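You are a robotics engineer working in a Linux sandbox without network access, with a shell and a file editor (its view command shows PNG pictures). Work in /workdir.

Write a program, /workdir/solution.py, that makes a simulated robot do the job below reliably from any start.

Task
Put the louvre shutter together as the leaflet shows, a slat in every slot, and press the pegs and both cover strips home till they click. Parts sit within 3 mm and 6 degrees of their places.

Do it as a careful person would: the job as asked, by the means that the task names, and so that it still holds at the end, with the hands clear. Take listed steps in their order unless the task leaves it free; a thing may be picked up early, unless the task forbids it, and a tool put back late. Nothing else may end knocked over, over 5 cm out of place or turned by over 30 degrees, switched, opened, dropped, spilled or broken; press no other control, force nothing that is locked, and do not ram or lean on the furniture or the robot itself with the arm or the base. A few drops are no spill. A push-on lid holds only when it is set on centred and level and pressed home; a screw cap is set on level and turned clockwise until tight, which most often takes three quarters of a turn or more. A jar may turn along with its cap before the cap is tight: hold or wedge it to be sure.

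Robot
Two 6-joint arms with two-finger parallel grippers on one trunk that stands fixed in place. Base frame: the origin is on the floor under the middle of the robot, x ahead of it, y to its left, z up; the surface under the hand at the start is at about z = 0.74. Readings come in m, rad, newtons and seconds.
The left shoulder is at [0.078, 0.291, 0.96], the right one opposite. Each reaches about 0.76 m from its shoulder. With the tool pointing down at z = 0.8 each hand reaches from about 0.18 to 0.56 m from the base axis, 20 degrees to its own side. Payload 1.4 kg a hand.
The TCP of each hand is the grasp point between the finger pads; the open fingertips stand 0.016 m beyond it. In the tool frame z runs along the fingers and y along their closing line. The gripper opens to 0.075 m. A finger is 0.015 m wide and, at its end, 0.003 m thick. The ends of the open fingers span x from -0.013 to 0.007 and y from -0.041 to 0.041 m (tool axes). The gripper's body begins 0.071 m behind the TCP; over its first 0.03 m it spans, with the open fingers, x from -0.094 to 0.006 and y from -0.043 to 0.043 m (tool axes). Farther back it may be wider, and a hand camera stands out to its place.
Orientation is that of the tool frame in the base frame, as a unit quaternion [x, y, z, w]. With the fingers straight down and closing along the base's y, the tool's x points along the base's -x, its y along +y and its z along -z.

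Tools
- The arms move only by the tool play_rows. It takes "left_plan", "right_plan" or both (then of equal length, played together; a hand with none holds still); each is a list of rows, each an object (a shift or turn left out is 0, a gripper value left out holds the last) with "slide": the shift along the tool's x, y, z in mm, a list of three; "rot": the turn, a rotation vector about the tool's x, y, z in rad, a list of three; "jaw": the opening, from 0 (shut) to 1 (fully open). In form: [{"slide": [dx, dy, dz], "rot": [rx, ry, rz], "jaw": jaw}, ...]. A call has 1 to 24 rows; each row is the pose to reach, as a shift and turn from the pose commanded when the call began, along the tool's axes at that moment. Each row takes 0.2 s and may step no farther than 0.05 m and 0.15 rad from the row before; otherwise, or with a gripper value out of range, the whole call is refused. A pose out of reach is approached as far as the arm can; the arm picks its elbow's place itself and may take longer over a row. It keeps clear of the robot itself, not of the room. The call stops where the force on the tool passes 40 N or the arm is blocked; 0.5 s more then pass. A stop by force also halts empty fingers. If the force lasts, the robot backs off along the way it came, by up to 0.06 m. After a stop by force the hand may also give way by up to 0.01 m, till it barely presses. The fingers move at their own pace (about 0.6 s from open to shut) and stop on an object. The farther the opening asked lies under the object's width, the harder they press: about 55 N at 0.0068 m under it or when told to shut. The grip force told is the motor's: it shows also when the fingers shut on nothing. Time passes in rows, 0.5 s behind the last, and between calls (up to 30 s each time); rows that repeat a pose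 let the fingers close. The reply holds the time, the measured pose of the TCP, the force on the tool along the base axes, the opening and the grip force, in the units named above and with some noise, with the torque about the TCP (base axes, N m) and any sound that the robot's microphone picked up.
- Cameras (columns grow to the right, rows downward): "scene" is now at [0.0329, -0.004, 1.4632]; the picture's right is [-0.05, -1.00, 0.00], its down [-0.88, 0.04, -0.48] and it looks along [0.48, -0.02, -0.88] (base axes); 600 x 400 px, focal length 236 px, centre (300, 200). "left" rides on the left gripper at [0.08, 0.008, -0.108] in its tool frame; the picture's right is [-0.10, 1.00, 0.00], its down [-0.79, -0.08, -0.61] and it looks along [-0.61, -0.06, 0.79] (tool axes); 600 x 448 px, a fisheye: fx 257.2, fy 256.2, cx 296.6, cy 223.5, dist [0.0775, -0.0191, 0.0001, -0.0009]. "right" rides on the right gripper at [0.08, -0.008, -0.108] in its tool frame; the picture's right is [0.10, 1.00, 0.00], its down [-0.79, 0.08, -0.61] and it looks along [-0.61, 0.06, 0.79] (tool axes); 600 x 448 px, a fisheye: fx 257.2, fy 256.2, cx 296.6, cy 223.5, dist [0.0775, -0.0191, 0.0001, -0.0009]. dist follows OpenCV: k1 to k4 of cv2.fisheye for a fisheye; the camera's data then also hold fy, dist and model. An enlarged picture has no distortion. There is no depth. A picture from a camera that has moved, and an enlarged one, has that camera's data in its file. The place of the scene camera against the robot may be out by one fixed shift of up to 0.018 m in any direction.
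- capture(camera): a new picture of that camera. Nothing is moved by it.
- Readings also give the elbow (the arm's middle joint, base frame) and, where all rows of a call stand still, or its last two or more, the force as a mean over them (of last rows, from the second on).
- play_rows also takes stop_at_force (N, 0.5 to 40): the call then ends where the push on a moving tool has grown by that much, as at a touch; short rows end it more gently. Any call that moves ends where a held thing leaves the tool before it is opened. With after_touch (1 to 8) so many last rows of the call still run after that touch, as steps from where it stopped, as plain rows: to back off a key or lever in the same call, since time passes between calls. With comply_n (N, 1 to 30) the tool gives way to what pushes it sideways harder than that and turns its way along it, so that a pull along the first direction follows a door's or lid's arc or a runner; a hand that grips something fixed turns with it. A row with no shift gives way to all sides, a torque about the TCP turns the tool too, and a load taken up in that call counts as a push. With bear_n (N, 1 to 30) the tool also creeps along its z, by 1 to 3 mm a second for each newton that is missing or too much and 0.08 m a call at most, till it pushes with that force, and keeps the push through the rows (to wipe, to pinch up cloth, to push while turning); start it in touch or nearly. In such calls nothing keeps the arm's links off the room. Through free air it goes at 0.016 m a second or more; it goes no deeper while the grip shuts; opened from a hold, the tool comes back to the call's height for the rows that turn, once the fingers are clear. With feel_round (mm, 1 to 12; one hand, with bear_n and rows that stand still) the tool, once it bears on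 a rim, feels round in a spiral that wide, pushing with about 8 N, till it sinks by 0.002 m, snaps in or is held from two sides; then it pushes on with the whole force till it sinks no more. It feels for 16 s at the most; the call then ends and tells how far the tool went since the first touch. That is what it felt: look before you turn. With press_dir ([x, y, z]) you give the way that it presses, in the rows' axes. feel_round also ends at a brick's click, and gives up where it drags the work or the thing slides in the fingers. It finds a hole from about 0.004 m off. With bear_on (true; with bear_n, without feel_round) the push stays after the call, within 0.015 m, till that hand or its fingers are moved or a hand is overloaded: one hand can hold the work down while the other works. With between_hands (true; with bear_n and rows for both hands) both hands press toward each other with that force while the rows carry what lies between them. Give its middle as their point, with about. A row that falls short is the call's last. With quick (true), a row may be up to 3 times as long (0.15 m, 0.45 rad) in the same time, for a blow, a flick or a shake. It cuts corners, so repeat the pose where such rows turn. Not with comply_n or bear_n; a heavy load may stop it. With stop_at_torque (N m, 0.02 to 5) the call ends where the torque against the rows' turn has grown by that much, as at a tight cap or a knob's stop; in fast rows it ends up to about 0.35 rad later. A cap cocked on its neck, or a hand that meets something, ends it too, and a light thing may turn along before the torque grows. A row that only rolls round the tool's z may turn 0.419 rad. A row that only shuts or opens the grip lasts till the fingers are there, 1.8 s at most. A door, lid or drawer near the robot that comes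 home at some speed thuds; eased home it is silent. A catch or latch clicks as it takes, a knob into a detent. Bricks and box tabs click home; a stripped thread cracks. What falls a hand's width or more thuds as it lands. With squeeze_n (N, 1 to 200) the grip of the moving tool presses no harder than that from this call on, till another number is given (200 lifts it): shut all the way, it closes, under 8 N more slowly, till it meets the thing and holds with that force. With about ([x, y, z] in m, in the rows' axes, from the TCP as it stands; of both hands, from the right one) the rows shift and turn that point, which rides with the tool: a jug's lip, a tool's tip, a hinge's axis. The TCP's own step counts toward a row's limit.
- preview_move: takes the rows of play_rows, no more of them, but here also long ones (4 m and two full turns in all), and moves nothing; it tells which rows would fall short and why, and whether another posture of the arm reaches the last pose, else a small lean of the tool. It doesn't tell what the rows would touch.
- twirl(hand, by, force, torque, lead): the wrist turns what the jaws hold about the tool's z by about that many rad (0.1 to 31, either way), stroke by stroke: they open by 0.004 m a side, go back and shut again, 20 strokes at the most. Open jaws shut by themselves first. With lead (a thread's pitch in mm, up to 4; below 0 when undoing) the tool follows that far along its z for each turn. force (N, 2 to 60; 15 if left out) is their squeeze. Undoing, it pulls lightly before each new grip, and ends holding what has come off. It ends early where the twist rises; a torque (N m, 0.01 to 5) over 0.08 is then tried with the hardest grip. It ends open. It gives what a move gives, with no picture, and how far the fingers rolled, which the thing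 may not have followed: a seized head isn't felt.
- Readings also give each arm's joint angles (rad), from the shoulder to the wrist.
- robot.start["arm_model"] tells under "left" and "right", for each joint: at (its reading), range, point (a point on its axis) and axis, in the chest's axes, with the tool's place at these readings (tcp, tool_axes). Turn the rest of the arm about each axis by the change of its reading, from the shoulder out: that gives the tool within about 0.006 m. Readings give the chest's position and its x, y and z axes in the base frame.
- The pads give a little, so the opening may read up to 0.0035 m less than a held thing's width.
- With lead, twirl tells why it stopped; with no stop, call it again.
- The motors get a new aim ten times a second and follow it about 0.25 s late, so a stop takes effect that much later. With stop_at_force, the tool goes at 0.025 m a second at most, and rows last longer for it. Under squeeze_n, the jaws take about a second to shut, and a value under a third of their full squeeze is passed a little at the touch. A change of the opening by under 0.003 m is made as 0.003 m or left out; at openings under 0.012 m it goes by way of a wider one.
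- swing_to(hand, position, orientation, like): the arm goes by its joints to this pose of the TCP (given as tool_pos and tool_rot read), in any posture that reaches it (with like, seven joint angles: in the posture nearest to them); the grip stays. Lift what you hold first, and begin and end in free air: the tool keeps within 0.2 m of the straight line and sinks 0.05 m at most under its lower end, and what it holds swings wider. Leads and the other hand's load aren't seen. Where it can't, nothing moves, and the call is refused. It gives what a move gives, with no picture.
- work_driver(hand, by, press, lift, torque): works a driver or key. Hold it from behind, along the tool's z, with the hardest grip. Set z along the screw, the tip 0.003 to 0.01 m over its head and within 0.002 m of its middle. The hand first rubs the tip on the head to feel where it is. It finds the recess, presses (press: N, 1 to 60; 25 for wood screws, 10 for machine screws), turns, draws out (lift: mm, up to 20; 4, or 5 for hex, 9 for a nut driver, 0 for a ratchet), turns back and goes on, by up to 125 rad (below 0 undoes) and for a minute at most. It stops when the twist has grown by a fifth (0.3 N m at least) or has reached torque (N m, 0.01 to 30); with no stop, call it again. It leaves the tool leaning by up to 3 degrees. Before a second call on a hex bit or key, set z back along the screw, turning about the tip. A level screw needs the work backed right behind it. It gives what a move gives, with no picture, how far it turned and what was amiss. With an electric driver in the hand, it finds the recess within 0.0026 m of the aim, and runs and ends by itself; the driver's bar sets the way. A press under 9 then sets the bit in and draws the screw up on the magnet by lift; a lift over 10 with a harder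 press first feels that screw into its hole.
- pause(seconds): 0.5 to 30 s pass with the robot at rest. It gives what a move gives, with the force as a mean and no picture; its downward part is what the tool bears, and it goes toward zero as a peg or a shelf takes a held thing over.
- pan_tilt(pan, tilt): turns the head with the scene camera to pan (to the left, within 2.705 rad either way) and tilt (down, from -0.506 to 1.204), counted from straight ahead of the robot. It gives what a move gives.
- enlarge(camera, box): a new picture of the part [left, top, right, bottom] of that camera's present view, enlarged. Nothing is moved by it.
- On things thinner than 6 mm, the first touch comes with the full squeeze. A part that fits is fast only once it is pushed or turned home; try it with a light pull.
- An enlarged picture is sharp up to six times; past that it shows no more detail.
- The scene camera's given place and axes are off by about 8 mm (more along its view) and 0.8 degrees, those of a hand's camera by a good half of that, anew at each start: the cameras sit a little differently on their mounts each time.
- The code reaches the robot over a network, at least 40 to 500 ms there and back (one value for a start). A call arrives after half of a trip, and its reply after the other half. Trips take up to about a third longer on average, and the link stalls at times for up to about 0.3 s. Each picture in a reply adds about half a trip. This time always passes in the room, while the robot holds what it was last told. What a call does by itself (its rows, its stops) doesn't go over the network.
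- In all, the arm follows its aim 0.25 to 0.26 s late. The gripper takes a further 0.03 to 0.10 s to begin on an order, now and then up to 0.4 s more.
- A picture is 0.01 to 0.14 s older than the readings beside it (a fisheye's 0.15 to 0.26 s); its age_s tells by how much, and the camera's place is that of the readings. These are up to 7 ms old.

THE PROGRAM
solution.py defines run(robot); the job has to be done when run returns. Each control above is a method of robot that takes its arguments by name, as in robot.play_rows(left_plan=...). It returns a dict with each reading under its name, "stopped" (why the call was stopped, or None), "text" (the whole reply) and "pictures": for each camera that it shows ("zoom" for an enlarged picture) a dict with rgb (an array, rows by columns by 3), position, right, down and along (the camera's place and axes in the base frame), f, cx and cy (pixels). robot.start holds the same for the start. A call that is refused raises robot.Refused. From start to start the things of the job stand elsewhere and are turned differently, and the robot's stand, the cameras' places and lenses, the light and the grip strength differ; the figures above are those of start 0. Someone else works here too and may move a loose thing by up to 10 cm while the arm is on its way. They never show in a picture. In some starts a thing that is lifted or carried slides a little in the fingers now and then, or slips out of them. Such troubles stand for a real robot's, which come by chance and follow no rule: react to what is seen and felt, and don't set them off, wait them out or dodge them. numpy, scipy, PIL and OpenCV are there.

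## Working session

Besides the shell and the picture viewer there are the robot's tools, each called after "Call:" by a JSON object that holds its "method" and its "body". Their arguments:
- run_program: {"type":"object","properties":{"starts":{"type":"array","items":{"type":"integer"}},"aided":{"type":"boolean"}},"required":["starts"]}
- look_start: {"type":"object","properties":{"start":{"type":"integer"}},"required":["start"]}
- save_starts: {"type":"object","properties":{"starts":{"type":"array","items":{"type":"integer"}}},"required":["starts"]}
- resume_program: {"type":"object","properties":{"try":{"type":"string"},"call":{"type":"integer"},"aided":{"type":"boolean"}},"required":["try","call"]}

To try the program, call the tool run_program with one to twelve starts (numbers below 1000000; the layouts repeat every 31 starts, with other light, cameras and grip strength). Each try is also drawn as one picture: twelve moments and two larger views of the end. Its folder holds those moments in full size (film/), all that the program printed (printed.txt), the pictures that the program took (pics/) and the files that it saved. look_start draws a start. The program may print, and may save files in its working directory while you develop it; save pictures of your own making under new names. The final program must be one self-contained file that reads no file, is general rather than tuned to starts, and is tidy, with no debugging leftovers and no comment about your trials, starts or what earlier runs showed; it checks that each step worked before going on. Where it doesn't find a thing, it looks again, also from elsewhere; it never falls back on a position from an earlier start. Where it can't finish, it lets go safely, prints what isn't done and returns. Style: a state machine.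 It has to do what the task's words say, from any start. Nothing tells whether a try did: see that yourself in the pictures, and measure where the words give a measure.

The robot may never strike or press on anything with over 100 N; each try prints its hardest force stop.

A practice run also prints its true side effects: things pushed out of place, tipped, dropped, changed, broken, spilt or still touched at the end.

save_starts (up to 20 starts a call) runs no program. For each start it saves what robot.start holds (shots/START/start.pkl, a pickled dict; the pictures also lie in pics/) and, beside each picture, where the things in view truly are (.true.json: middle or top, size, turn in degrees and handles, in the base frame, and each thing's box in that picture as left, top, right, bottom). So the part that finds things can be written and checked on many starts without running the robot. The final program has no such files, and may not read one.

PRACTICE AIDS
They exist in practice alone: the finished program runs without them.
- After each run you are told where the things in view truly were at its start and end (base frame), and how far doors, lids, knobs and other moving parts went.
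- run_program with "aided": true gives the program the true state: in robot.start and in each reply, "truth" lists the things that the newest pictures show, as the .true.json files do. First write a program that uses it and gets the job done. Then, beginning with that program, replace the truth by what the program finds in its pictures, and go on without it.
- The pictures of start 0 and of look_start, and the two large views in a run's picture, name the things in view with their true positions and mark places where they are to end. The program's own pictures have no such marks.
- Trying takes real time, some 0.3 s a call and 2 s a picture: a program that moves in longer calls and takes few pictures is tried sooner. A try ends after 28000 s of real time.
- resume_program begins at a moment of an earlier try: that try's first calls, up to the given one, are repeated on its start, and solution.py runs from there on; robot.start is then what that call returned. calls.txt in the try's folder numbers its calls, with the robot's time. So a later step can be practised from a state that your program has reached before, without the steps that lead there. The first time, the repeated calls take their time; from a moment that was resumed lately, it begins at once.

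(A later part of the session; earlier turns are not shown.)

```bash
cd /workdir; cat src/i_work.py
```

```text
# ---------------------------------------------------------------- the hands' skills

HOVER = 0.07
PRESS = (10, 16, 21, 25, 29)
STUCK = {'peg': 11 * MM, 'slat': 30 * MM, 'strip': 4.5 * MM}  # standing out farther, a part has missed its way
SUNK = -4.5 * MM  # fingers that go deeper than this have not met the part
SLID, SWUNG, COCKED = np.array([(2.5, 0, 1, 0, 25, 0), (4, 0, 3, 0, 150, 0), (0, 0, 2, 250, 0, 0)]) * MM


class Worker:
    """Takes, carries and presses parts, looking with the hand's camera before each fine move."""

    def __init__(self, cell, planner):
        self.cell, self.kit, self.planner = cell, cell.kit, planner

    def travel(self, hand, goal, jaw=None):
        hand.go(self.planner.route(hand, goal), jaw=jaw, hold=2)

    def hover(self, hand, T, jaw=None):
        self.travel(hand, raised(hand.arm.joints_for(T), HOVER), jaw)

    def park(self, hand):
        if np.abs(hand.arm.q - hand.rest).max() > 0.1:
            self.travel(hand, hand.rest)

    def withdraw(self, hand):
        """Takes a hand out of close quarters by the way it came."""
        way_out, hand.way_out = hand.way_out, None
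        if way_out:
            hand.relax()
            hand.line(*way_out, free=False, hold=2)

    def look(self, hand, parts, around=None):
        """Tells for each part whether the hand's camera sees it where it is believed to be."""
        view = self.cell.hand_view(hand, around)
        SEEN.clear()  #dbg
        seen = self.cell.see_all(view, parts)
        print(NCALL[0], hand.name[0], 'look', *SEEN)  #dbg
        return seen

    def confirm(self, hand, part):
        """Makes sure that a part is where it is believed to be; if that is unclear, its neighbours vouch for it.

        A hand that misses bars time after time has to be calibrated anew.
        """
        seen = self.look(hand, self.neighbours(part))
        if seen[part] is False or True not in seen.values():
            hand.misses += part.bulky
            hand.calibrated &= hand.misses < 2
            if True in seen.values() or len(seen) == 1:
                self.kit.lose(part)
            raise Setback(f'the {part.name} is not where it was expected')
        hand.misses = 0

    def check_frame(self, seen):
        """Makes sure that the frame is in its place; what a hand's picture leaves open, the scene camera tells."""
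        verdicts = [verdict for part, verdict in seen.items() if part.seat and part.bulky]
        if set(verdicts) <= {None}:
            verdicts = list(self.cell.see_all(self.cell.frame_view(), self.landmarks(self.kit.seats[0])).values())
        if verdicts.count(True) <= verdicts.count(False):
            raise Setback('the frame is not where it was')

    def check_grip(self, hand):
        if not hand.holds():
            raise Setback(f'the {hand.held.name} is not in the fingers')

    def find_held(self, hand, view, landmarks=()):
        """Looks at a part that may have slid in the fingers; if that does not explain the picture, it has swung."""
        part = hand.held
        self.check_grip(hand)
        SEEN.clear()  #dbg
        if part.name != 'peg' or self.cell.fit(view, part).score < 0.85:
            hand.doubt_grip(SLID)
        fit = self.cell.fit(view, part)
        if fit.score < 0.75:
            self.cell.fit_wider(view, fit, lambda: hand.doubt_grip(SWUNG))
        seen = self.cell.see_all(view, [part, *landmarks])
        print(NCALL[0], hand.name[0], 'look held' if view.camera is hand.camera else 'look SCENE', *SEEN)  #dbg
        return seen

    def calibrate(self, hand):
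        """Finds the errors of an arm and its camera from a look at the bars, all at once and then one by one."""
        cell = self.cell
        if hand.width > OPENING - 2 * MM:
            cell.find_fingers(hand)
        for y in (0.1, 0.2, 0.0):
            hand.arm.forget()
            self.travel(hand, hand.arm.joints_for(tool_down(0, (0.42, y * hand.side, 0.88))))
            view = cell.hand_view(hand)
            shown = {bar: len(cell.outline(view, bar).edges) for bar in self.kit.bars if bar.known()}
            bars = sorted(shown, key=shown.get, reverse=True)
            together = cell.fit_together(view, bars)
            SEEN.clear(); SEEN.append(f'together:{together.score:.2f}/{together.count}')  #dbg
            if together.score > 0.4:
                together.accept(looseness=8)
            seen = [cell.see(view, bar, 0.6) for bar in bars if shown[bar] > 30]
            print(NCALL[0], 'calibrate', *SEEN)  #dbg
            if seen.count(True) > max(seen.count(False), 1):
                hand.calibrated, hand.misses = True, 0
                return
        hand.arm.forget()
        raise Setback(f'the {hand.name} camera does not find the bars')

    def neighbours(self, part):
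        """The part and those next to it, to steady the belief before the part itself is looked at."""
        if part.seat:
            return [bar for bar in self.landmarks(part.seat) if bar is not part] + [part]
        mates = [p for p in self.kit.carried_by(part.parent) if part.parent and p is not part]
        mates.sort(key=lambda p: norm((p.world() - part.world())[:3, 3]))
        return [part.parent] * (part.parent is self.kit.holder) + [part] + mates[:2]

    def landmarks(self, seat):
        """What shows where a seat is."""
        return sorted((part for part in self.kit.bars if part.seat), key=lambda part: part is not seat.host)

    @staticmethod
    def surroundings(part, margin):
        """Points round a peg, for an enlarged picture; larger parts need none."""
        if part.name == 'peg':
            return apply(part.world(), block(part.shape.half + margin * np.array([1, 1, 0.3])))
        return None

    def grasp(self, move):
        hand, part, grasp = move.hand, move.part, move.grasp

        def goal(out):
            return part.world() @ grasp.taken @ shift(z=-out)

        clear = (31 if part.bulky else 17) * MM
        self.hover(hand, goal(clear), grasp.opening)
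        self.confirm(hand, part)
        for _ in range(3):
            hand.line(goal(clear + 7 * MM), goal(clear), hold=2)
            if self.look(hand, [part], self.surroundings(part, 22 * MM))[part] is False:
                self.confirm(hand, part)
            hand.way_out = [goal(clear)]
            hand.line(goal(clear - 2 * MM), goal(0), pace=6 * MM, force=-1.2 * EZ * part.astray, free=False)
            miss = twist(goal(0), hand.tool())
            say(hand, 'at grasp', mm(miss))  #dbg
            if norm(miss[:3]) < (8 if part.astray else 5) * MM:
                break
            part.doubt(on_plane(2 * MM, 0.01))
        else:
            raise Setback(f'the fingers do not get round the {part.name}')
        hand.grip(SHUT)
        part.origin = part.parent, part.T @ grasp.turn
        part.put(hand.arm, inv(grasp.held @ from_twist(miss * (1, 0, 1, 0, 1, 0))), np.zeros(6))
        hand.held, hand.way_out = part, None
        hand.doubt_grip(np.array([1.2, 0.3, 0.8 + 10 * abs(grasp.roll), 8, 15, 5]) * MM * (1 + part.astray))
        if part.astray and part.name == 'strip' and hand.width > hand.span() - 0.3 * MM:
            hand.doubt_grip(COCKED)

    def fetch(self, move):
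        hand, part = move.hand, move.part
        self.grasp(move)
        if not part.seat:
            hand.line(shift(z=26 * MM) @ hand.tool(), pace=7 * MM)
        self.check_grip(hand)
        if part.name == 'strip':
            self.look(hand, [part])

    def release(self, hand, parent, T, sigma):
        """Lets the held part go, believing it at a pose, and draws the fingers back."""
        part, opening = hand.held, hand.span() + (7 if hand.held.name == 'slat' else 12) * MM
        hand.relax()
        part.place(parent, T, sigma)
        part.last, hand.held, hand.way_out = T[:3, 3], None, None
        hand.grip(opening)
        hand.line(hand.tool() @ shift(z=-(36 if part.bulky else 20) * MM), free=False, hold=2)

    def lay(self, hand, target):
        """Lays the held part down on the bench."""
        part = hand.held

        def goal(up):
            return shift(z=up) @ target @ inv(part.T)

        self.hover(hand, goal(20 * MM))
        self.find_held(hand, self.cell.hand_view(hand))
        hand.way_out = [goal(20 * MM)]
        hand.line(goal(15 * MM), goal(6 * MM))
        hand.line(goal(0), pace=4 * MM, force=-(1.5 + part.weight) * EZ, free=False)
        say(hand, 'laid', mm(twist(goal(0), hand.tool())))  #dbg
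        if (hand.tool() - goal(0))[2, 3] > 10 * MM:
            raise Setback(f'the {part.name} has come down on something')
        moved = part.world() @ inv(target)
        T = flat(*part.world()[:2, 3], target[2, 3], yaw_of(moved)) @ pose(target[:3, :3])
        self.release(hand, None, T, np.zeros(6))
        part.shoved(SHOVED)
        self.confirm(hand, part)

    def set_down(self, hand):
        """Lowers the held part where the hand is, till it meets something, and lets it go."""
        part = hand.held
        height = apply(part.world(), block(part.shape.half))[:, 2].min() - TABLE
        hand.drive(hand.straight([shift(z=-height) @ hand.tool()], 10 * MM), stop_at_force=8)
        self.release(hand, None, part.world(), SHOVED)
        self.kit.lose(part)

    def draw(self, move):
        """Slides the rack along by one of its slats."""
        hand, slat, rack = move.hand, move.part, self.kit.rack
        way, lift = (move.target - slat.world())[:3, 3], shift(z=3 * MM)
        self.grasp(move)
        start = hand.tool()
        try:
            self.check_grip(hand)
            hand.line(lift @ start, shift(*way) @ lift @ start, pace=8 * MM, force=1.5 * unit(way), free=False, hold=2)
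        finally:
            moved = unit(way) * (unit(way) @ (hand.tool() - start)[:3, 3])
            say(hand, 'drawn', mm(way), mm((hand.tool() - start)[:3, 3]))  #dbg
            self.kit.drawn -= moved[0]
            rack.place(None, shift(*moved) @ rack.world(), SHOVED)
            self.release(hand, rack, rack.world() @ slat.origin[1], Kit.IN_RACK)
        if True not in self.look(hand, self.neighbours(slat)).values():
            raise Setback('the slat rack is not where it was drawn')

    def drag(self, move):
        """Slides the frame over the bench by its first stile."""
        hand, stile = move.hand, move.part
        self.grasp(move)
        try:
            self.check_grip(hand)
            hand.line(move.target @ inv(stile.T), pace=5 * MM, free=False, hold=2)
        finally:
            say(hand, 'dragged', mm(twist(move.target, stile.world())))  #dbg
            self.release(hand, None, flat(*stile.world()[:2, 3], BAR_Z, yaw_of(stile.world())), SHOVED)
            self.kit.shove(2)
        self.check_frame(self.look(hand, self.landmarks(stile.seat)))

    def square(self, move):
        """Slides a stile along by one of its pegs, pushing ever harder till it lies level with the other."""
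        hand, seat, first = move.hand, move.seat, self.kit.stiles[0]
        self.grasp(move)
        self.check_grip(hand)
        start, way = hand.tool(), first.world()[:3, 0] * self.kit.racking() * (1 if seat.host is first else -1)
        for force in np.arange(0, 5, 0.3):
            if (hand.tool() - start)[:3, 3] @ unit(way) < norm(way) - 0.5 * MM:
                hand.push(shift(*way) @ start, force * unit(way))
                say(hand, 'squaring', round(force, 1), mm(way), mm((hand.tool() - start)[:3, 3]))  #dbg
        self.release(hand, seat.host, self.kit.seat_pose(seat) @ seat.turn, Kit.IN_HOLDER)
        self.kit.shove(1.5)
        self.look(hand, self.landmarks(seat))

    def rake(self, move):
        """Draws a bar nearer with the back of a finger that lies on its far edge."""
        hand, bar = move.hand, move.part
        way = (move.target - bar.world())[:3, 3]

        def goal(up):
            return shift(z=up) @ bar.world() @ move.grasp.taken

        self.hover(hand, goal(20 * MM), SHUT)
        self.confirm(hand, bar)
        hand.line(goal(22 * MM), goal(12 * MM))
        hand.way_out = [goal(25 * MM)]
        hand.line(goal(0), pace=4 * MM, force=-2.5 * EZ, free=False)
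        say(hand, 'on the edge', mm((hand.tool() - goal(0))[:3, 3]))  #dbg
        hand.line(shift(*way) @ goal(0), pace=6 * MM, force=(1 + bar.weight) * unit(way) - 2.5 * EZ, free=False)
        say(hand, 'raked', mm(way), mm((hand.tool() - goal(0))[:3, 3]))  #dbg
        moved = unit(way) * (unit(way) @ (hand.tool() - goal(0))[:3, 3])
        bar.place(None, shift(*moved) @ bar.world(), on_plane(8 * MM, 0.08))
        hand.way_out = [shift(z=25 * MM) @ hand.tool()]
        self.withdraw(hand)
        self.confirm(hand, bar)

    def touch(self, hand, part, local, landmarks):
        """Sets the shut fingers on a part."""
        def goal(out):
            return part.world() @ local @ shift(z=-out)

        self.hover(hand, goal(12 * MM), SHUT)
        self.check_frame(self.look(hand, landmarks))
        hand.line(goal(14 * MM), goal(6 * MM))
        hand.way_out = [goal(22 * MM)]
        hand.line(goal(4 * MM), goal(-3 * MM), pace=4 * MM, free=False)

    def brace(self, hand, seat, bulks):
        """Holds the first stile down with a hand's fingertips, if the other arm leaves room for it."""
        cost, local = self.planner.bracing(hand, seat, self.kit.layout(self.cell.other(hand).held), bulks)
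        print('brace', round(cost, 1), mm(local[:3, 3]))  #dbg
        if np.isfinite(cost):
            self.touch(hand, seat.host, local, self.landmarks(seat))
            hand.push(hand.tool(), -22 * EZ)
            say(hand, 'braced', mm(twist(seat.host.world() @ local, hand.tool())))  #dbg
            seat.host.doubt(on_plane(1.5 * MM, 0.008))
        return bool(np.isfinite(cost))

    def tamp(self, move, forces):
        """Presses on a part with the fingertips, ever harder till it snaps or is home.

        Tells how far it stands out, by the light pushes, as the fingertips give under hard ones.
        Where they slip off a slat, the picture has to tell.
        """
        hand, seat, part, local, snaps = move.hand, move.seat, move.part, move.grasp.taken, self.cell.snaps
        self.touch(hand, part, local, self.landmarks(seat) + [part])
        home, way = self.kit.seat_pose(seat) @ seat.turn @ local, seat.direction()
        proud = np.inf

        def miss():
            return apply(hand.tool(), FINGERTIP * EZ) - apply(home, FINGERTIP * EZ)

        for force in forces:
            hand.push(shift(*(3 * MM + miss() @ way) * way) @ home, force * way)
            say(hand, 'tamped', force, mm(-miss() @ way), mm(twist(home, hand.tool())))  #dbg
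            proud = min(proud, -miss() @ way) if force < 26 else proud
            if (self.cell.snaps > snaps or norm(np.cross(miss(), way)) > 9 * MM
                    or (force > 15 and proud > STUCK[seat.name]) or (seat.name == 'slat' and proud < MM)):
                break
        seat.snaps += self.cell.snaps - snaps
        self.withdraw(hand)
        self.kit.settle(seat, 0 if seat.snaps else proud)
        self.kit.shove(0.6)
        seen = self.look(hand, self.landmarks(seat) + [part])[part]
        print('   to go', mm(self.kit.to_go(seat, part)))  #dbg
        return self.kit.to_go(seat, part) if proud < SUNK and seen and seat.name == 'slat' else proud


Knack = collections.namedtuple('Knack', 'bite light firm short rock')
KNACKS = {'rail': Knack(6 * MM, 4, 6, 0.0, (0, 0.025, 0.012)),
          'stile': Knack(6 * MM, 5, 7, 0.0, (0.025, 0, 0.004)),
          'peg': Knack(8 * MM, 0, 4, 4 * MM, (0, 0, 0)),
          'slat': Knack(10 * MM, 0, 3, 0.7 * MM, (0, 0, 0)),
          'strip': Knack(5.5 * MM, 4, 5, 3 * MM, (0.02, 0, 0.008))}


class Fitting:
    """Brings the part that a hand holds into a seat.

    Its knack tells how deep it is once it has surely entered, the pushes (N) for entering and for
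    going on, how far short of home the fingers may leave it, and how to rock it when it sticks.
    `bias` is how far aside the part is meant to go, and `drift` how far aside the arm is seen to trail.
    """
    PROBES = np.array([0, 0, 0, 1.8, -1.8, 3.5, -3.5]) * MM

    def __init__(self, worker, move):
        self.worker, self.kit, self.cell = worker, worker.kit, worker.cell
        self.hand, self.seat, self.part = move.hand, move.seat, move.part
        self.knack, self.eyes = KNACKS[self.part.name], [self.hand]
        self.bias, self.drift = np.zeros((2, 3))
        self.level = self.part in self.kit.bars
        self.bearing = (1 + self.part.weight) * self.level
        ends = self.part.grasps.turns
        off = inv(self.kit.seat_pose(self.seat)) @ (self.part.world() if self.part.seat else move.target)
        self.seat.turn = ends[(ends * off).sum((1, 2)).argmax()]

    def run(self):
        if self.part.seat:
            self.brace()
            self.send_home()
            return self.let_go()
        self.arrive()
        self.brace()
        for attempt, probe in enumerate(self.PROBES):
            self.line_up(probe, low=(3.5 if attempt % 2 else 2.3) * MM)
            if self.enter() and self.send_home():
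                return self.let_go()
            self.back_off(second_opinion=attempt > 0)
        raise Setback(f'the {self.part.name} does not enter its seat')

    def goal(self, out, rock=0):
        """The tool's pose with the part that far out; a slight lean is let be, as mending it stirs up friction."""
        part, seat = self.part, self.seat
        T = shift(*self.bias - self.drift) @ self.kit.seat_pose(seat, bool(part.seat)) @ seat.outside(out) @ seat.turn
        most = np.array([0.012, 0.01, min(0.25 * MM / part.shape.half[0], 0.012)]) * (0.4 if part.seat else 1)
        lean, foot = np.clip(twist(T, part.world())[3:], -most, most), shift(z=-part.shape.half[2])
        return T @ foot @ turn(*lean + rock * np.array(self.knack.rock)) @ inv(foot) @ inv(part.T)

    def to_go(self):
        return self.kit.to_go(self.seat, self.part)

    def across(self, vector):
        way = self.seat.direction()
        return (vector - way * (vector @ way)) * (1, 1, not self.level)

    def miss(self):
        """How far the part is beside the line along which it is meant to go."""
        return self.across((self.hand.tool() - self.goal(0))[:3, 3] - self.drift)

    def aim_off(self, share):
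        self.drift = np.clip(self.drift + share * self.miss(), -4 * MM, 4 * MM)

    def landmarks(self):
        return [bar for bar in self.worker.landmarks(self.seat) if bar is not self.part]

    def look(self):
        for eye in self.eyes:
            self.worker.look(eye, [self.part] + self.landmarks(), self.worker.surroundings(self.part, 35 * MM))

    def viewpoint(self, T):
        """The tool pose nearest to T, across the stiles, where the held part's near end shows before the bench."""
        hand, part, across = self.hand, self.part, self.seat.host.world()[:3, 1]
        box = block(part.shape.half)
        end = apply(part.T, box[box[:, 0] * part.T[0, 0] > 0])
        wood = [(p.shape, U) for p, U in self.kit.layout(part).items() if {'slat'} != {p.name, part.name} <= PALE]
        for aside in sorted(np.arange(-60, 61, 5) * MM, key=abs):
            U = shift(*aside * across) @ T
            eye = apply(U, hand.mount[:3, 3])
            rays = unit(apply(U, end) - eye)
            if (leeway(hand.arm.rough_joints(U)) > 0.1
                    and all(np.isinf(first_hit(eye, rays, shape, W, 6 * MM)).all() for shape, W in wood)):
                return U
        return T

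    def arrive(self, second_opinion=False):
        """Looks at the part and its seat from a little above it, on request with the scene camera as well."""
        hand, seat, worker = self.hand, self.seat, self.worker
        q = raised(hand.arm.joints_for(shift(z=25 * MM * self.level) @ self.goal(seat.depth + 8 * MM)), HOVER)
        if self.part.name in ('slat', 'strip'):
            q = hand.arm.joints_for(self.viewpoint(hand.arm.pose_at(q)))
        worker.travel(hand, q)
        worker.check_frame(worker.find_held(hand, self.cell.hand_view(hand), self.landmarks()))
        if second_opinion:
            view = self.cell.scene_view(apply(self.part.world(), block(self.part.shape.half + 30 * MM)))
            worker.find_held(hand, view, self.landmarks())

    def brace(self):
        hand, other = self.hand, self.cell.other(self.hand)
        if self.level:
            bulks = [hand.bulk(T) for T in (None, self.goal(self.seat.depth), self.goal(0))]
            self.eyes += [other] * self.worker.brace(other, self.seat, bulks)
            if not self.part.seat:
                hand.line(shift(z=8 * MM) @ self.goal(self.seat.depth + 11 * MM))

    def line_up(self, probe, low):
        """Brings the part before the mouth; a slat comes in a little low, where its slot's floor guides it."""
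        hand, slat = self.hand, self.part.name == 'slat'
        ready = self.seat.depth + (6 * MM + low if slat else 4 * MM)
        self.bias = probe * unit(self.across(hand.tool()[:3, 0])) * (not self.level) - low * unit(self.across(EZ)) * slat
        for _ in range(4):
            hand.line(self.goal(ready + 7 * MM), self.goal(ready), pace=7 * MM, free=not self.level, hold=2)
            self.aim_off(0.4)
            self.look()
            say(hand, 'ready', mm(np.r_[self.miss() @ hand.tool()[:3, :3], self.drift @ hand.tool()[:3, :3]]))  #dbg
            if norm(self.miss()) < (1.8 if slat else 1.3) * MM or (self.level and self.to_go() < self.seat.depth):
                break
        hand.way_out = [self.goal(ready), shift(z=25 * MM) @ self.goal(ready)]

    def slide(self, until, most, stuck=False):
        """Slides the part on; where it sticks, rocks it and pushes harder, up to a limit.

        Bars slide on the bench, which brings them to the height of their mates.
        """
        hand, way = self.hand, self.seat.direction()
        stiffness, force, stride = 1 / (hand.give(way) ** 2 @ STIFFNESS), 0.3 * self.bearing, 15 * MM
        for _ in range(14):
            before = self.to_go()
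            if before < until + MM:
                return True
            aim, rocked = max(before - stride, until - MM), stuck or not any(self.knack.rock)
            rocks = (1, -1, 1, -1, 0) if stuck and any(self.knack.rock) else (0,)
            hand.line(self.goal(before - MM), *(self.goal(aim, rock) for rock in rocks),
                      force=force * way - self.bearing * EZ, pace=4 * MM, free=False)
            after = self.to_go()
            say(hand, 'slide', round(force, 1), len(rocks), mm(after), mm(twist(self.goal(after), hand.tool())))  #dbg
            stuck = before - after < max(0.4 * (before - aim), 0.7 * MM)
            if stuck and rocked and force >= most:
                break
            force = np.clip(force + max(0.6 * stiffness * (after - aim), 1.2 * stuck), 0, most)
            stride = MM if stuck else np.clip(2 * (before - after), 3 * MM, 15 * MM if force < most or not most else 4 * MM)
        return self.to_go() < until + MM

    def enter(self):
        """Tells whether the part goes in. A stile may give way to a bar, and the fingers may walk down a strip."""
        inside = self.seat.depth - self.knack.bite
        for _ in range(3):
            arrived = self.slide(max(inside - 2 * MM, 3 * MM), self.knack.light)
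            if self.level or not arrived:
                self.kit.shove()
                if self.part.name == 'strip':
                    self.hand.doubt_grip(np.array([1.5, 0, 3, 0, 30, 0]) * MM)
                self.look()
            if not (arrived and inside <= self.to_go() < self.seat.depth - 2 * MM):
                break
        if self.to_go() < inside:
            self.seat.fill(self.part)
        return self.to_go() < inside

    def feel_top(self):
        """A peg that has missed its hole stands on the stile, which tells how far it reaches out of the fingers."""
        part, way, beyond = self.part, self.seat.direction(), self.seat.depth - self.to_go()
        H = np.r_[way, np.cross(part.world()[:3, 3], way)] @ (part.jacobian() - self.seat.host.jacobian())
        self.cell.belief.update(H[None] / (1.5 * MM), [-beyond / (1.5 * MM)])

    def back_off(self, second_opinion):
        """A peg or strip that has missed stays where it came down, which tells how to aim the next time."""
        self.worker.check_grip(self.hand)
        if self.seat.name in ('peg', 'strip'):
            print('   miss', mm(self.miss()), mm(self.to_go()))  #dbg
            self.aim_off(0.5)
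        if self.seat.name == 'peg' and not self.part.seat:
            self.feel_top()
        if self.part.seat:
            self.seat.vacate()
        self.hand.line(self.goal(self.seat.depth + 8 * MM), pace=6 * MM, free=False)
        self.kit.shove(0.5)
        if self.level or (self.part.name == 'peg' and not second_opinion):
            self.hand.doubt_grip(SLID / 2)
        else:
            self.arrive(second_opinion)

    def send_home(self):
        """Pushes the part as far as the fingers can take it; beside a rail they cannot follow a slat."""
        hand, seat, way, snaps = self.hand, self.seat, self.seat.direction(), self.cell.snaps
        short = max(self.knack.short, self.part.grasps.short, 21 * MM * (seat is self.kit.slat_seats[-1]))
        self.bias = self.bias / 4
        self.slide(short, self.knack.firm)
        if self.level:
            self.square_up()
        for force in PRESS[:4] if seat.name == 'peg' and not self.part.astray else ():
            if self.cell.snaps == snaps and (force < 20 or self.to_go() < STUCK['peg']):
                hand.push(self.goal(max(self.to_go() - 3 * MM, 0)), force * way)
                say(hand, 'pressed', force, mm(self.to_go()), mm(twist(self.goal(0), hand.tool())))  #dbg
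        seat.snaps += self.cell.snaps - snaps
        return seat.snaps or self.to_go() < {'slat': min(short + 10 * MM, 31 * MM), 'peg': 19.5 * MM}.get(seat.name, 1)

    def square_up(self):
        """The first stile gives way a little under the push, so the joint is looked at and mended."""
        for _ in range(4):
            self.hand.line(self.goal(self.to_go()), force=-self.bearing * EZ, pace=4 * MM, free=False, hold=2)
            self.kit.shove()
            self.look()
            say(self.hand, 'square', mm(self.to_go()), mm(self.kit.skew(self.seat, self.part)))  #dbg
            if self.to_go() < MM and self.kit.skew(self.seat, self.part) < 0.005:
                return
            self.slide(-0.5 * MM, self.knack.firm, stuck=True)

    def let_go(self):
        hand, seat, part, worker = self.hand, self.seat, self.part, self.worker
        left = self.to_go()
        if len(self.eyes) > 1:
            hand.relax()
            worker.withdraw(self.eyes[1])
        worker.release(hand, seat.host, part.world(), SHOVED)
        self.kit.settle(seat, left)
        self.kit.shove(0.6)
        seen = [worker.look(eye, self.landmarks() + [part])[part] for eye in self.eyes]
        print('   seated', part.name, mm(left), mm(twist(seat.host.world() @ seat.local @ seat.turn, part.world())))  #dbg
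        if False in seen and True not in seen and not seat.snaps:
            self.kit.lose(part)
            raise Setback(f'the {part.name} is not seen in its seat')
```

```bash
cd /workdir; cat src/j_job.py; cat src/g_survey.py
```

```text
# ---------------------------------------------------------------- the job

class Job:
    """The state machine: each state is a method that does its work and returns the next state."""
    MOST_SETBACKS = 7
    LOOKOUTS = [(x, y, BAR_Z + 0.05) for x in (0.55, 0.4) for y in (-0.35, 0.2, -0.08)]
    TAMPS = {'peg': [(0, PRESS)] * 5, 'slat': [(0, (1.5, 2.5, 4)), (0, (2, 4, 6)), (0, (3, 5, 7))],
             'strip': [(0, PRESS[1:4]), (0, PRESS[1:]), (40 * MM, PRESS[1:]), (-40 * MM, PRESS[1:]), (0, PRESS[1:])]}

    def __init__(self, robot):
        self.cell = Cell(robot)
        self.kit, self.hands = self.cell.kit, self.cell.hands
        self.scene = self.planner = self.worker = self.site = self.seat = self.move = None
        self.setbacks, self.detours, self.returns, self.findings = (collections.Counter() for _ in range(4))
        self.lookouts, self.reviewed = [], False

    def run(self, state):
        while state:
            try:
                state = state()
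            except Exception as trouble:
                print(f'Setback: {trouble}')
                print(traceback.format_exc()) if not isinstance(trouble, Setback) else None  #dbg
                self.setbacks[self.seat] += 1
                if self.setbacks[self.seat] > 1 and self.move and self.move.grasp and self.move.grasp.held is not None:
                    self.move.part.failures.append(self.move)
                spent = self.setbacks[self.seat] - self.MOST_SETBACKS
                state = self.recover if spent <= 0 else {1: self.give_up, 2: self.abandon}.get(spent, self.report)

    def clear_view(self):
        """Takes the arms out of the scene camera's view, the left one straight back, as a wall stands beside it."""
        left, right = self.hands
        start, rest = forward(left.side, left.aim), forward(left.side, left.rest)
        left.play([inverse(left.side, between(start, rest, share)) for share in np.linspace(0.1, 1, 10)])
        right.play([right.rest])
        self.cell.call('pan_tilt', pan=-0.08, tilt=1.0)
        self.cell.call('pause', seconds=0.5)
        return self.survey

    def survey(self):
        self.scene = Survey(self.cell)
        places = [part.last for part in self.kit.missing() if part.last is not None]
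        self.lookouts = self.LOOKOUTS + [(x + ahead, y, BAR_Z + 0.01) for x, y, _ in places for ahead in (0.06, -0.05, 0)]
        return self.chart

    def chart(self):
        """Maps the bench and, once there are bars to do it by, calibrates the hands."""
        self.planner = Planner(self.cell, self.scene.bench())
        self.worker = Worker(self.cell, self.planner)
        for hand in self.hands:
            if not hand.calibrated and not hand.held and sum(bar.known() for bar in self.kit.bars) > 1:
                self.worker.calibrate(hand)
                self.worker.park(hand)
        return self.search if self.kit.missing() and self.lookouts else self.prepare

    def search(self):
        """Looks for what is missing from elsewhere, with a hand's camera."""
        move = self.planner.leniently(self.planner.lookout, self.lookouts.pop())
        if move:
            self.worker.park(self.cell.other(move.hand))
            self.worker.travel(move.hand, move.hand.arm.joints_for(move.target))
            Survey(self.cell, move.hand, self.scene)
        return self.chart

    def prepare(self):
        """Chooses the site. Work goes on without a small part that has gone missing, as far as it can."""
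        missing = [part for part in self.kit.missing() if part.bulky or part.found]
        if missing:
            raise Setback('not found: ' + ', '.join(part.name for part in missing))
        if self.kit.seats[0].part:
            return self.choose
        plan = self.planner.leniently(self.planner.choose_site, margins=(6 * MM, 0, -4 * MM))
        if not plan:
            raise Setback('there is no room for the shutter')
        self.site, self.move = plan
        return self.begin if self.move else self.choose

    def choose(self):
        """Turns to the next seat. The work is looked over before the strips cover it, and at the end."""
        kit, planner = self.kit, self.planner
        self.seat = seat = next((seat for seat in kit.seats if not seat.done), None)
        hand = next((hand for hand in self.hands if hand.held), None)
        if seat and seat.part:
            return self.inspect
        if seat in (kit.seats[-2], None) and not self.reviewed and not hand:
            return self.review
        if seat is None:
            return self.report
        site = kit.stiles[0].world() if kit.seats[0].part else self.site
        drift = twist(self.site, site)
        movable = self.returns[seat] < 2 and seat in kit.seats[:9] and any(
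            part.known() and not part.seat for part in kit.suiting(seat))
        adrift = max(norm(drift[:3]), 0.12 * abs(drift[5])) * movable
        if hand:
            self.move = planner.leniently(planner.going_on, hand, kit.layout(hand.held), site, seat)
            return self.begin
        if adrift > (12 if seat is kit.seats[1] else 18) * MM:
            return self.bring_back
        plans = [planner.delivery] * (self.detours[seat] > 5) + [planner.next_move] * (self.detours[seat] < 12)
        self.move = next(filter(None, (planner.leniently(plan, kit.layout(), site, seat) for plan in plans)), None)
        self.detours[seat] += bool(self.move and not self.move.seat)
        return self.begin if self.move or adrift < 4 * MM else self.bring_back

    def bring_back(self):
        """Brings a frame that has wandered back to its site: a lone stile is laid anew, and more than that is slid."""
        self.returns[self.seat] += 1
        if self.seat is self.kit.seats[1]:
            self.kit.seats[0].vacate()
            return self.choose
        self.move = self.planner.leniently(self.planner.dragging, self.site)
        return self.begin if self.move else self.choose

    def begin(self):
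        if not self.move:
            raise Setback(f'no hand can bring a {self.seat.name} to its place')
        self.reviewed = False
        self.worker.park(self.cell.other(self.move.hand))
        if self.move.skill in ('lay', 'insert') and not self.move.hand.held:
            self.worker.fetch(self.move)
        return getattr(self, self.move.skill)

    def rake(self):
        self.worker.rake(self.move)
        return self.choose

    def draw(self):
        self.worker.draw(self.move)
        return self.choose

    def drag(self):
        for joint in self.kit.frame_seats[1:] * (not all(seat.done for seat in self.kit.peg_seats)):
            joint.done, joint.mends = False, 0
        self.worker.drag(self.move)
        return self.choose

    def square(self):
        self.worker.square(self.move)
        return self.choose

    def lay(self):
        move = self.move
        self.worker.lay(move.hand, move.target)
        if move.seat:
            move.seat.fill(move.part)
        return self.choose

    def insert(self):
        Fitting(self.worker, self.move).run()
        return self.choose

    def inspect(self):
        """Judges how a part sits: it is done, or a joint has to be mended, or it has to be pressed home."""
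        seat, part = self.seat, self.seat.part
        gap, skew = self.kit.to_go(seat, part), self.kit.skew(seat, part)
        print('   inspect', part.name, mm(gap), mm(skew), seat.snaps, seat.presses, seat.mends)  #dbg
        if part in self.kit.bars:
            seat.done = seat.mends > 1 or (gap < 2.2 * MM and skew < 0.015)
            return self.choose if seat.done else self.mend(seat)
        seat.done = gap < 2.5 * MM and not seat.presses if part.name == 'slat' else seat.snaps > 0
        if seat.done:
            return self.choose
        if part.name == 'peg' and gap > STUCK['peg'] and seat.mends <= seat.presses:
            return self.mend(self.kit.frame_seats[-1])
        return self.press_home()

    def mend(self, joint):
        """Plans to take a bar where it sits and push it home once more."""
        self.seat.mends += 1
        self.move = self.planner.leniently(self.planner.transfer, joint.part, self.kit.layout(),
                                           self.kit.seat_pose(joint), joint)
        return self.begin if self.move else self.choose

    def press_home(self):
        tamps = self.TAMPS[self.seat.name]
        x, _ = tamps[min(self.seat.presses, len(tamps) - 1)]
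        self.move = self.planner.leniently(self.planner.tamping, self.seat.part, x)
        return self.begin

    def tamp(self):
        """A part that stays far out has missed its seat, and one that the fingers do not meet is not there."""
        seat, tamps = self.seat, self.TAMPS[self.seat.name]
        proud = self.worker.tamp(self.move, tamps[min(seat.presses, len(tamps) - 1)][1])
        seat.presses += 1
        there = proud > SUNK
        home = proud < 2.5 * MM if seat.name == 'slat' else proud < 1.3 * MM and seat.presses >= len(tamps)
        seat.done = (home and there) or seat.snaps > 0
        if seat.done or (there and seat.presses < len(tamps) and (proud < STUCK[seat.name] or seat.name == 'peg')):
            return self.choose
        if seat.name == 'strip' and proud > STUCK['strip'] and self.findings[seat] < 3:
            self.findings[seat] += 1
            seat.part.stray()
            seat.vacate()
            return self.choose
        self.kit.lose(seat.part)
        raise Setback(f'the {seat.name} does not go home')

    def review(self):
        """Looks the shutter over with the hands away; a frame that is askew and slats that stand out are seen to."""
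        kit = self.kit
        for hand in self.hands:
            self.worker.park(hand)
        kit.shove()
        for seat in (seat for seat in kit.slat_seats if seat.part):
            seat.part.doubt(np.array([0, 0, 2, 0, 20, 0]) * MM)
        SEEN.clear()  #dbg
        seen = self.cell.see_all(self.cell.frame_view(), [seat.part for seat in kit.seats if seat.part])
        print(NCALL[0], 'REVIEW', *SEEN, 'racking', mm(kit.racking()), 'to go', *(mm(kit.to_go(p.seat, p)) for p in seen))  #dbg
        self.worker.check_frame(seen)
        if abs(kit.racking()) > 1.7 * MM and self.findings['askew'] < 5:
            self.findings['askew'] += 1
            self.move = self.planner.leniently(self.planner.squaring)
            if self.move:
                return self.begin
        for seat in (seat for seat in kit.slat_seats if seat.part and self.findings[seat] < 2):
            if seen[seat.part] is False or kit.to_go(seat, seat.part) > 2.5 * MM:
                seat.done, seat.presses = False, 1
                self.findings[seat] += 1
        self.reviewed = True
        return self.choose

    def free_hands(self, lay_all):
        """What has entered its seat is left there; a held bar, or on request any held part, is laid back."""
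        for hand in self.hands:
            if hand.held and hand.held.seat:
                hand.relax()
        for hand in sorted(self.hands, key=lambda hand: bool(hand.held)):
            part = hand.held
            if part and part.seat:
                proud = self.kit.to_go(part.seat, part)
                self.worker.release(hand, part.seat.host, part.world(), SHOVED)
                self.kit.settle(part.seat, proud)
            elif part and not hand.holds():
                hand.held = None
                self.kit.lose(part)
                on_drop(self, hand, part)  #dbg
            self.worker.withdraw(hand)
        for hand in sorted(self.hands, key=lambda hand: bool(hand.held)):
            if hand.held and (hand.held.bulky or lay_all):
                self.worker.lay(hand, self.planner.laying_back(hand))
            self.worker.park(hand)

    def recover(self):
        if self.worker:
            self.free_hands(lay_all=False)
        return self.survey

    def give_up(self):
        if self.worker:
            self.free_hands(lay_all=True)
        return self.report

    def abandon(self):
        for hand in self.hands:
            if hand.held:
                self.worker.set_down(hand)
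        return self.report

    def report(self):
        left = collections.Counter(seat.name for seat in self.kit.seats if not seat.done)
        if left:
            print('Not done: ' + ', '.join(f'{count} x {name}' for name, count in left.items()))
        else:
            print('The shutter is together.' if self.reviewed else 'Not done: the last check of the shutter')


def run(robot):
    job = Job(robot)
    job.run(job.clear_view)


# ---------------------------------------------------------------- the survey

BAR_Z = TABLE + 16 * MM
ROUGH = on_plane(4 * MM, 0.03)
FLAT = on_plane(3 * MM, 0.08)
LIES = {'slat': [turn(x=roll) for roll in (np.pi / 2, 0.9, -0.9, 0)],
        'strip': [turn(x=roll) for roll in (0, 0.65, -0.65)],
        'peg': [turn(y=pitch * np.pi / 2) for pitch in (1, -1, 0.7, -0.7, 0)]}
# A part's colour against that of the bench: the least and the most green, and the least red for that green.
SHADES = {'slat': (1.05, 3.0, 1.0), 'strip': (0.9, 1.7, 1.25), 'peg': (0.2, 0.9, 1.25)}


class Survey:
    """Confirms the parts that are known and searches for the others, with the scene camera or with a hand's.

    What a hand's camera finds lying about, the pictures of a survey with the scene camera have to witness.
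    """

    def __init__(self, cell, hand=None, witness=None):
        self.cell, self.kit, self.hand = cell, cell.kit, hand
        if hand:
            self.views = self.tiles = [cell.hand_view(hand)]
            cell.see_all(self.views[0], [part for part in self.kit.layout() if part.shape.pieces])
        else:
            overview = cell.scene_view()
            self.tiles = [cell.scene_view([(x, y, BAR_Z) for x in (0.2, 0.86) for y in span])
                          for span in ((-0.1, 0.52), (-0.64, -0.02))]
            self.views = self.tiles + [overview]
            self.confirm()
            self.find_stiles()
            self.confirm_joints()
        self.green = bench_colour(self.views)
        self.find_stiles()
        self.find_rails()
        self.find_holder()
        self.find_row(self.kit.rack, (0, 1, 0))
        self.find_row(self.kit.trestle, LIGHT_ON_DARK)
        self.find_row(self.kit.trestle, LIGHT_ON_DARK, count=1)
        for part in self.kit.missing():
            if not part.bulky and not part.found:
                self.find_fallen(part, witness)
        for view in self.views:
            view.past = True

    def bench(self):
        return Bench(self.views, [apply(T, block(part.shape.half)) for part, T in self.kit.layout().items()])

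    def view_of(self, T):
        """The picture that has a pose farthest from its rim."""
        return min(self.tiles, key=lambda view: np.abs(view.project(T[:3, 3]) / view.size - 0.5).max())

    def close_view(self, part):
        points = apply(part.world(), block(part.shape.half + 15 * MM))
        return self.views[0] if self.hand else self.cell.scene_view(points)

    def see(self, part, least=0.5):
        if part.shape.pieces:
            return self.cell.see(self.view_of(part.world()), part, least)
        return self.see_row(part, self.kit.carried_by(part), least - 0.05)

    def see_row(self, stand, witnesses, least):
        """Looks for a rack by some of the parts in it; any others, and those that are not seen there, are lost."""
        fits = [self.cell.fit(self.view_of(part.world()), part) for part in witnesses[::3] + witnesses[-1:]]
        SEEN.append('row:' + ','.join(f'{fit.score:.2f}/{fit.count}' for fit in fits))  #dbg
        if fits and np.average([fit.score for fit in fits], weights=[fit.count + 1 for fit in fits]) < least:
            return False
        for part in self.kit.carried_by(stand):
            if part not in witnesses or self.see(part, 0.4) is False:
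                self.kit.lose(part)
        return True

    def confirm(self):
        """A stray that is wanted now is searched for afresh; the frame counts as seen if most of its bars are."""
        wanted = next((seat.name for seat in self.kit.seats if not seat.done), None)
        for part in self.kit.carried_by(None):
            if part.found and part.seat:
                view = self.cell.frame_view()
                self.kit.shove()
                self.cell.find_frame(view)
                seen = [self.cell.see(view, bar, widely=bar is part) for bar in self.kit.bars if bar.bearer() is part]
                part.found = seen[0] or seen.count(True) > seen.count(False)
            elif part.found:
                part.shoved(on_plane(2 * MM, 0.01))
                part.found = not (part.astray and part.name == wanted) and self.see(part)

    def confirm_joints(self):
        """Till the pegs are in, a bar that is not where it was put may have slipped in its joint or out of it."""
        kit, first = self.kit, self.kit.stiles[0]
        joints = [seat for seat in reversed(kit.frame_seats[1:]) if seat.part and seat.part.parent is first]
        if not joints or not first.found or any(seat.part for seat in kit.peg_seats):
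            return
        view, free = self.cell.frame_view(), not any(hand.held for hand in self.cell.hands)
        for seat in joints:
            bar, believed = seat.part, Guess(first, seat.part.world(), SHOVED)
            if not self.cell.see(view, bar, widely=False):
                bar.found = False
                merit, guess = max(((self.merit(bar, guess, view), guess) for guess in self.in_seat(seat)),
                                   key=lambda pair: pair[0])
                bar.found = True
                bar.suppose(guess if merit > 0.55 else believed)
                self.cell.see(view, bar, widely=False)
                if free:
                    seat.done, seat.mends = False, 0
                if free and merit <= 0.55 and (bar in kit.stiles or not kit.frame_seats[-1].part):
                    seat.vacate()
                    kit.lose(bar)

    def rectangles(self, z, colour, half, count, **more):
        """Poses of likely tops of things at height z that are not part of a bar that is known."""
        known = [(T, part.shape.half) for part, T in self.kit.layout().items() if part in self.kit.bars]
        found = find_bars(top_view(self.views, z), colour, 2 * half[0], 2 * half[1], count, **more)
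        return [flat(x, y, z, yaw) for _, x, y, yaw in found
                if all(box_distance(np.array([x, y, BAR_Z]), *box) > 0 for box in known)]

    def best_of(self, part, poses, least):
        """Puts a part at the pose that fits the picture best."""
        fits = []
        for T in poses:
            part.place(None, T, ROUGH)
            fits.append((self.cell.fit(self.view_of(part.world()), part).score, T))
            if fits[-1][0] > 0.85:
                break
        score, T = max(fits, key=lambda fit: fit[0], default=(0, part.world()))
        part.place(None, T, ROUGH)
        part.found = score > least and self.see(part, least)
        return part.found

    def end_notch(self, view, T, side):
        """How much more the top is marked at the last slot's notch than at the other end."""
        patch = np.array([(x, -side * y, 16) for x in np.linspace(-3, 3, 5) for y in (12, 14, 16)]) * MM
        marks = []
        for x in (SLOT_X[-1], -SLOT_X[-1]):
            notch, face = (sample(view.rgb[..., 1], view.project(apply(T, patch + (x, side * y, 0)))[None])
                           for y in (0, 20 * MM))
            marks.append(np.abs(notch / np.median(face) - 1).mean())
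        return marks[0] - marks[1]

    def find_stiles(self):
        """The first stile that is found corrects the camera, so the search for the second begins anew."""
        missing = [stile for stile in self.kit.stiles if not stile.found]
        tops = self.rectangles(BAR_Z + 16 * MM, LIGHT_ON_DARK, missing[0].shape.half, 5) if missing else ()
        if any(self.is_stile(T @ shift(z=-16 * MM), missing) for T in tops):
            self.find_stiles()

    def is_stile(self, T, missing):
        """The two stiles are mirror images; they differ in the end at which the last slot comes out."""
        probe, fits = missing[0], []
        for flip in (np.eye(4), HALF_TURN):
            probe.place(None, T @ flip, ROUGH)
            fits.append((self.cell.fit(self.view_of(T), probe).score, probe.world()))
        T = max(fits, key=lambda fit: fit[0])[1]
        if not self.best_of(probe, [T @ shift(x * MM) for x in (0, 12, -12, 24, -24)], 0.55):
            return False
        view = self.close_view(probe)
        self.cell.see(view, probe)
        probe.found = self.end_notch(view, probe.world(), 1 if probe is self.kit.stiles[0] else -1) > 0
        return probe.found or (len(missing) > 1 and self.best_of(missing[1], [probe.world() @ HALF_TURN], 0.55))

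    def find_rails(self):
        missing = [rail for rail in self.kit.rails if not rail.found]
        poses = self.rectangles(BAR_Z + 16 * MM, LIGHT_ON_DARK, (0.06, 0.018), 14) if missing else []
        for rail in missing:
            if self.best_of(rail, [T @ shift(z=-16 * MM) for T in poses], 0.6):
                poses = [T for T in poses if norm((T - rail.world())[:2, 3]) > 30 * MM]

    def find_holder(self):
        """The holder is told from other blocks by the pegs that stand in it."""
        holder, pegs = self.kit.holder, self.kit.carried_by(self.kit.holder)
        if holder.found:
            return
        poses = self.rectangles(TABLE + 22 * MM, holder.shape.colour, holder.shape.half, 12)
        for T, flip in itertools.product(poses, (np.eye(4), HALF_TURN)[:1 + (0 < len(pegs) < 4)]):
            holder.place(None, T @ shift(z=-11 * MM) @ flip, ROUGH)
            holder.found = True
            if self.cell.fit(self.view_of(holder.world()), holder).score > 0.45:
                view = self.close_view(holder)
                if self.cell.see(view, holder) and self.standing(view, pegs):
                    return
            holder.found = False

    def standing(self, view, pegs):
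        return not pegs or np.mean([self.cell.fit(view, peg).score for peg in pegs]) > 0.4

    def find_row(self, stand, colour, count=None):
        """Finds a rack by the parts that lie side by side in it, or by a few of them and by its wood."""
        parts = self.kit.carried_by(stand)[:count]
        if stand.found or not parts:
            return
        wood = woodiness(top_view(self.views, TABLE + 5 * MM)) > 0
        floor = np.array([(x, y, 0) for x in np.linspace(-0.8, 0.8, 9) for y in np.linspace(-0.8, 0.8, 9)])
        offsets, half = np.array([part.T[1, 3] for part in parts]), parts[0].shape.half
        top = parts[0].T[2, 3] + half[2]
        for side in (1, -1):
            for T in self.rectangles(TABLE + stand.shape.half[2] + top, colour, half, 3, row=side * offsets):
                stand.place(None, T @ shift(z=-top) @ turn(z=np.pi * (side < 0)), on_plane(2.5 * MM, 0.015))
                wooden = wood[cells(apply(stand.world(), floor * stand.shape.half))].mean() > 0.7
                stand.found = True
                stand.found = wooden and self.see_row(stand, parts, 0.65 if count or self.hand else 0.45)
                if stand.found:
                    return

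    def in_seat(self, seat):
        """Guesses at a part that is some way into a seat."""
        sigma = on_plane(4 * MM, 0.04) if seat in self.kit.frame_seats else np.array([2.5, 2.5, 3.5, 20, 20, 20]) * MM
        return [Guess(seat.host, self.kit.seat_pose(seat) @ seat.outside(out) @ seat.turn, sigma)
                for out in np.arange(0, seat.depth - 5 * MM, 8 * MM)]

    def on_stand(self, part):
        """Guesses at a part that stands at a free place of its stand."""
        stand, places = self.kit.stocks[part.name]
        return [Guess(stand, stand.world() @ T, np.array([2, 2, 2, 30, 30, 30]) * MM) for T in places
                if all(norm((T - other.T)[:3, 3]) > 14 * MM for other in self.kit.carried_by(stand) if other.found)]

    def lying(self, part):
        """Guesses at a part wherever the picture shows its like: flat on the bench, or anyhow on other things."""
        long, wide, thin = np.sort(part.shape.half)[::-1]
        guesses = []
        for height in np.array([0, 22, 44]) * MM + 8 * MM * (part.name == 'strip'):
            found = find_bars(top_view(self.views, TABLE + 2 * thin + height), part.shape.colour, 2 * long, 2 * wide,
                              6, least=0.1, within=(self.hand.tool()[:2, 3], 0.2))
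            for (_, x, y, yaw), lie in itertools.product(found, LIES[part.name]):
                level = not height and np.abs(lie[2, :2]).max() > 0.999
                guesses.append(Guess(None, flat(x, y, TABLE + thin + height, yaw) @ lie, FLAT if level else ANYHOW))
        return guesses

    def refined(self, part, guess):
        """A guess let drift to where it fits best, and one nearer the camera if it then cuts into something."""
        view = self.views[0]
        for _ in range(1 + 2 * (guess.sigma is ANYHOW)):
            part.suppose(guess)
            sight = unit(guess.T[:3, 3] - view.camera.world()[:3, 3]) * (guess.sigma is ANYHOW)
            self.cell.belief.loosen({part: np.r_[12 * MM * sight, 0, 0, 0]})
            guess = guess._replace(T=guess.T @ from_twist(self.cell.fit(view, part).offset))
        nearer = [shift(*-step * MM * sight) @ guess.T for step in range(0, 16, 2)]
        free = next((T for T in nearer if self.room(part, T) > -2 * MM), nearer[0])
        return [guess] + [guess._replace(T=free)] * (free is not nearer[0])

    def room(self, part, T):
        """How far a part at some pose is from the bench and from the parts that are known."""
        points = apply(T, part.shape.hull())
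        return min(points[:, 2].min() - TABLE, *(box_distance(points, U, other.shape.half).min()
                                                 for other, U in self.kit.layout().items() if other.shape.pieces))

    def likelihood(self, fit):
        """How likely a part lies loose where it was fitted: by its colour, its room and where it was last."""
        part, T = fit.body, fit.view.camera.world() @ fit.start @ from_twist(fit.offset)
        half, (darkest, lightest, red) = part.shape.half, SHADES[part.name]
        inside = apply(T, fit.edges[:, 0] * np.where(half < half.max(), 0.45, 0.9))
        r, g, _ = (sample(fit.view.rgb, fit.view.project(inside)[None])[0] / self.green).T
        coloured = np.mean((darkest < g) & (g < lightest) & (r > red * g))
        rests = np.interp(self.room(part, T) / MM, (-10, -3, 14, 28), (0.5, 1, 1, 0.5))
        near = np.exp(-(norm((T[:3, 3] - part.last)[:2]) / 0.15) ** 2) if part.origin else 1
        return min(0.2 + coloured, 1) * rests * (0.75 + 0.25 * near)

    def explained(self, fit):
        """How many edge points a fit explains that no known part does."""
        view = fit.view
        if view.known is None:
            known = [self.cell.outline(view, p).project(np.zeros(6))[:2] for p in self.kit.layout() if p.shape.pieces]
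            view.known = [np.vstack(both) for both in zip(np.zeros((2, 0, 2)), *known)]
        pixels, normals, _ = fit.project(fit.offset)
        near = norm(pixels[:, None] - view.known[0]) < 2.2 * MM * view.focal[0] / norm(fit.start[:3, 3])
        return fit.score * min(1.3 * (~(near & (normals @ view.known[1].T > 0.9)).any(1)).sum(), fit.count)

    def merit(self, part, guess, *views):
        """How well a guess suits some pictures, from 0 to 1; with a second one, it has to suit both as it is."""
        part.suppose(guess._replace(sigma=guess.sigma / len(views) ** 2))
        fits = [self.cell.fit(view, part) for view in views]
        merit = sum(map(self.explained, fits)) / (sum(fit.count for fit in fits) + 8)
        if guess.parent is None and fits[0].count:
            merit *= self.likelihood(fits[0]) - 0.05 * (guess.sigma is ANYHOW)
        return merit

    def find_fallen(self, part, witness):
        """Searches for a small part on its stand and in the next seat, and from close by also where it may lie."""
        seat = next(seat for seat in self.kit.seats if seat.name == part.name and not seat.part)
        guesses = self.on_stand(part) + self.in_seat(seat) * bool(seat.host.seat)
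        guesses += self.lying(part) if self.hand else []
        guesses.sort(key=lambda guess: -self.merit(part, guess, self.view_of(guess.T)))
        guesses, rated = guesses[:12 if self.hand else 3], []
        for guess in sum(([guess] if guess.parent else self.refined(part, guess) for guess in guesses), []):
            part.suppose(guess)
            views = [self.views[0], witness.view_of(guess.T)] if self.hand else [self.close_view(part)]
            rated.append((self.merit(part, guess, *views), guess, views))
        print('FALLEN', part.name, bool(self.hand), [(round(float(m), 2), getattr(g.parent, 'name', 0), mm(g.T[:3, 3]).round().tolist(), g.T[2, :3].round(1).tolist()) for m, g, _ in sorted(rated, key=lambda e: -e[0])[:6]])  #dbg
        merit, guess, views = max(rated, key=lambda entry: entry[0], default=(0, None, []))
        if merit > 0.6:
            part.suppose(guess._replace(sigma=guess.sigma / len(views)))
            if [self.cell.see(view, part, widely=False) for view in views][0]:
                return self.kit.recover(part, seat)
        part.place(None, shift(*part.last), ROUGH)
```

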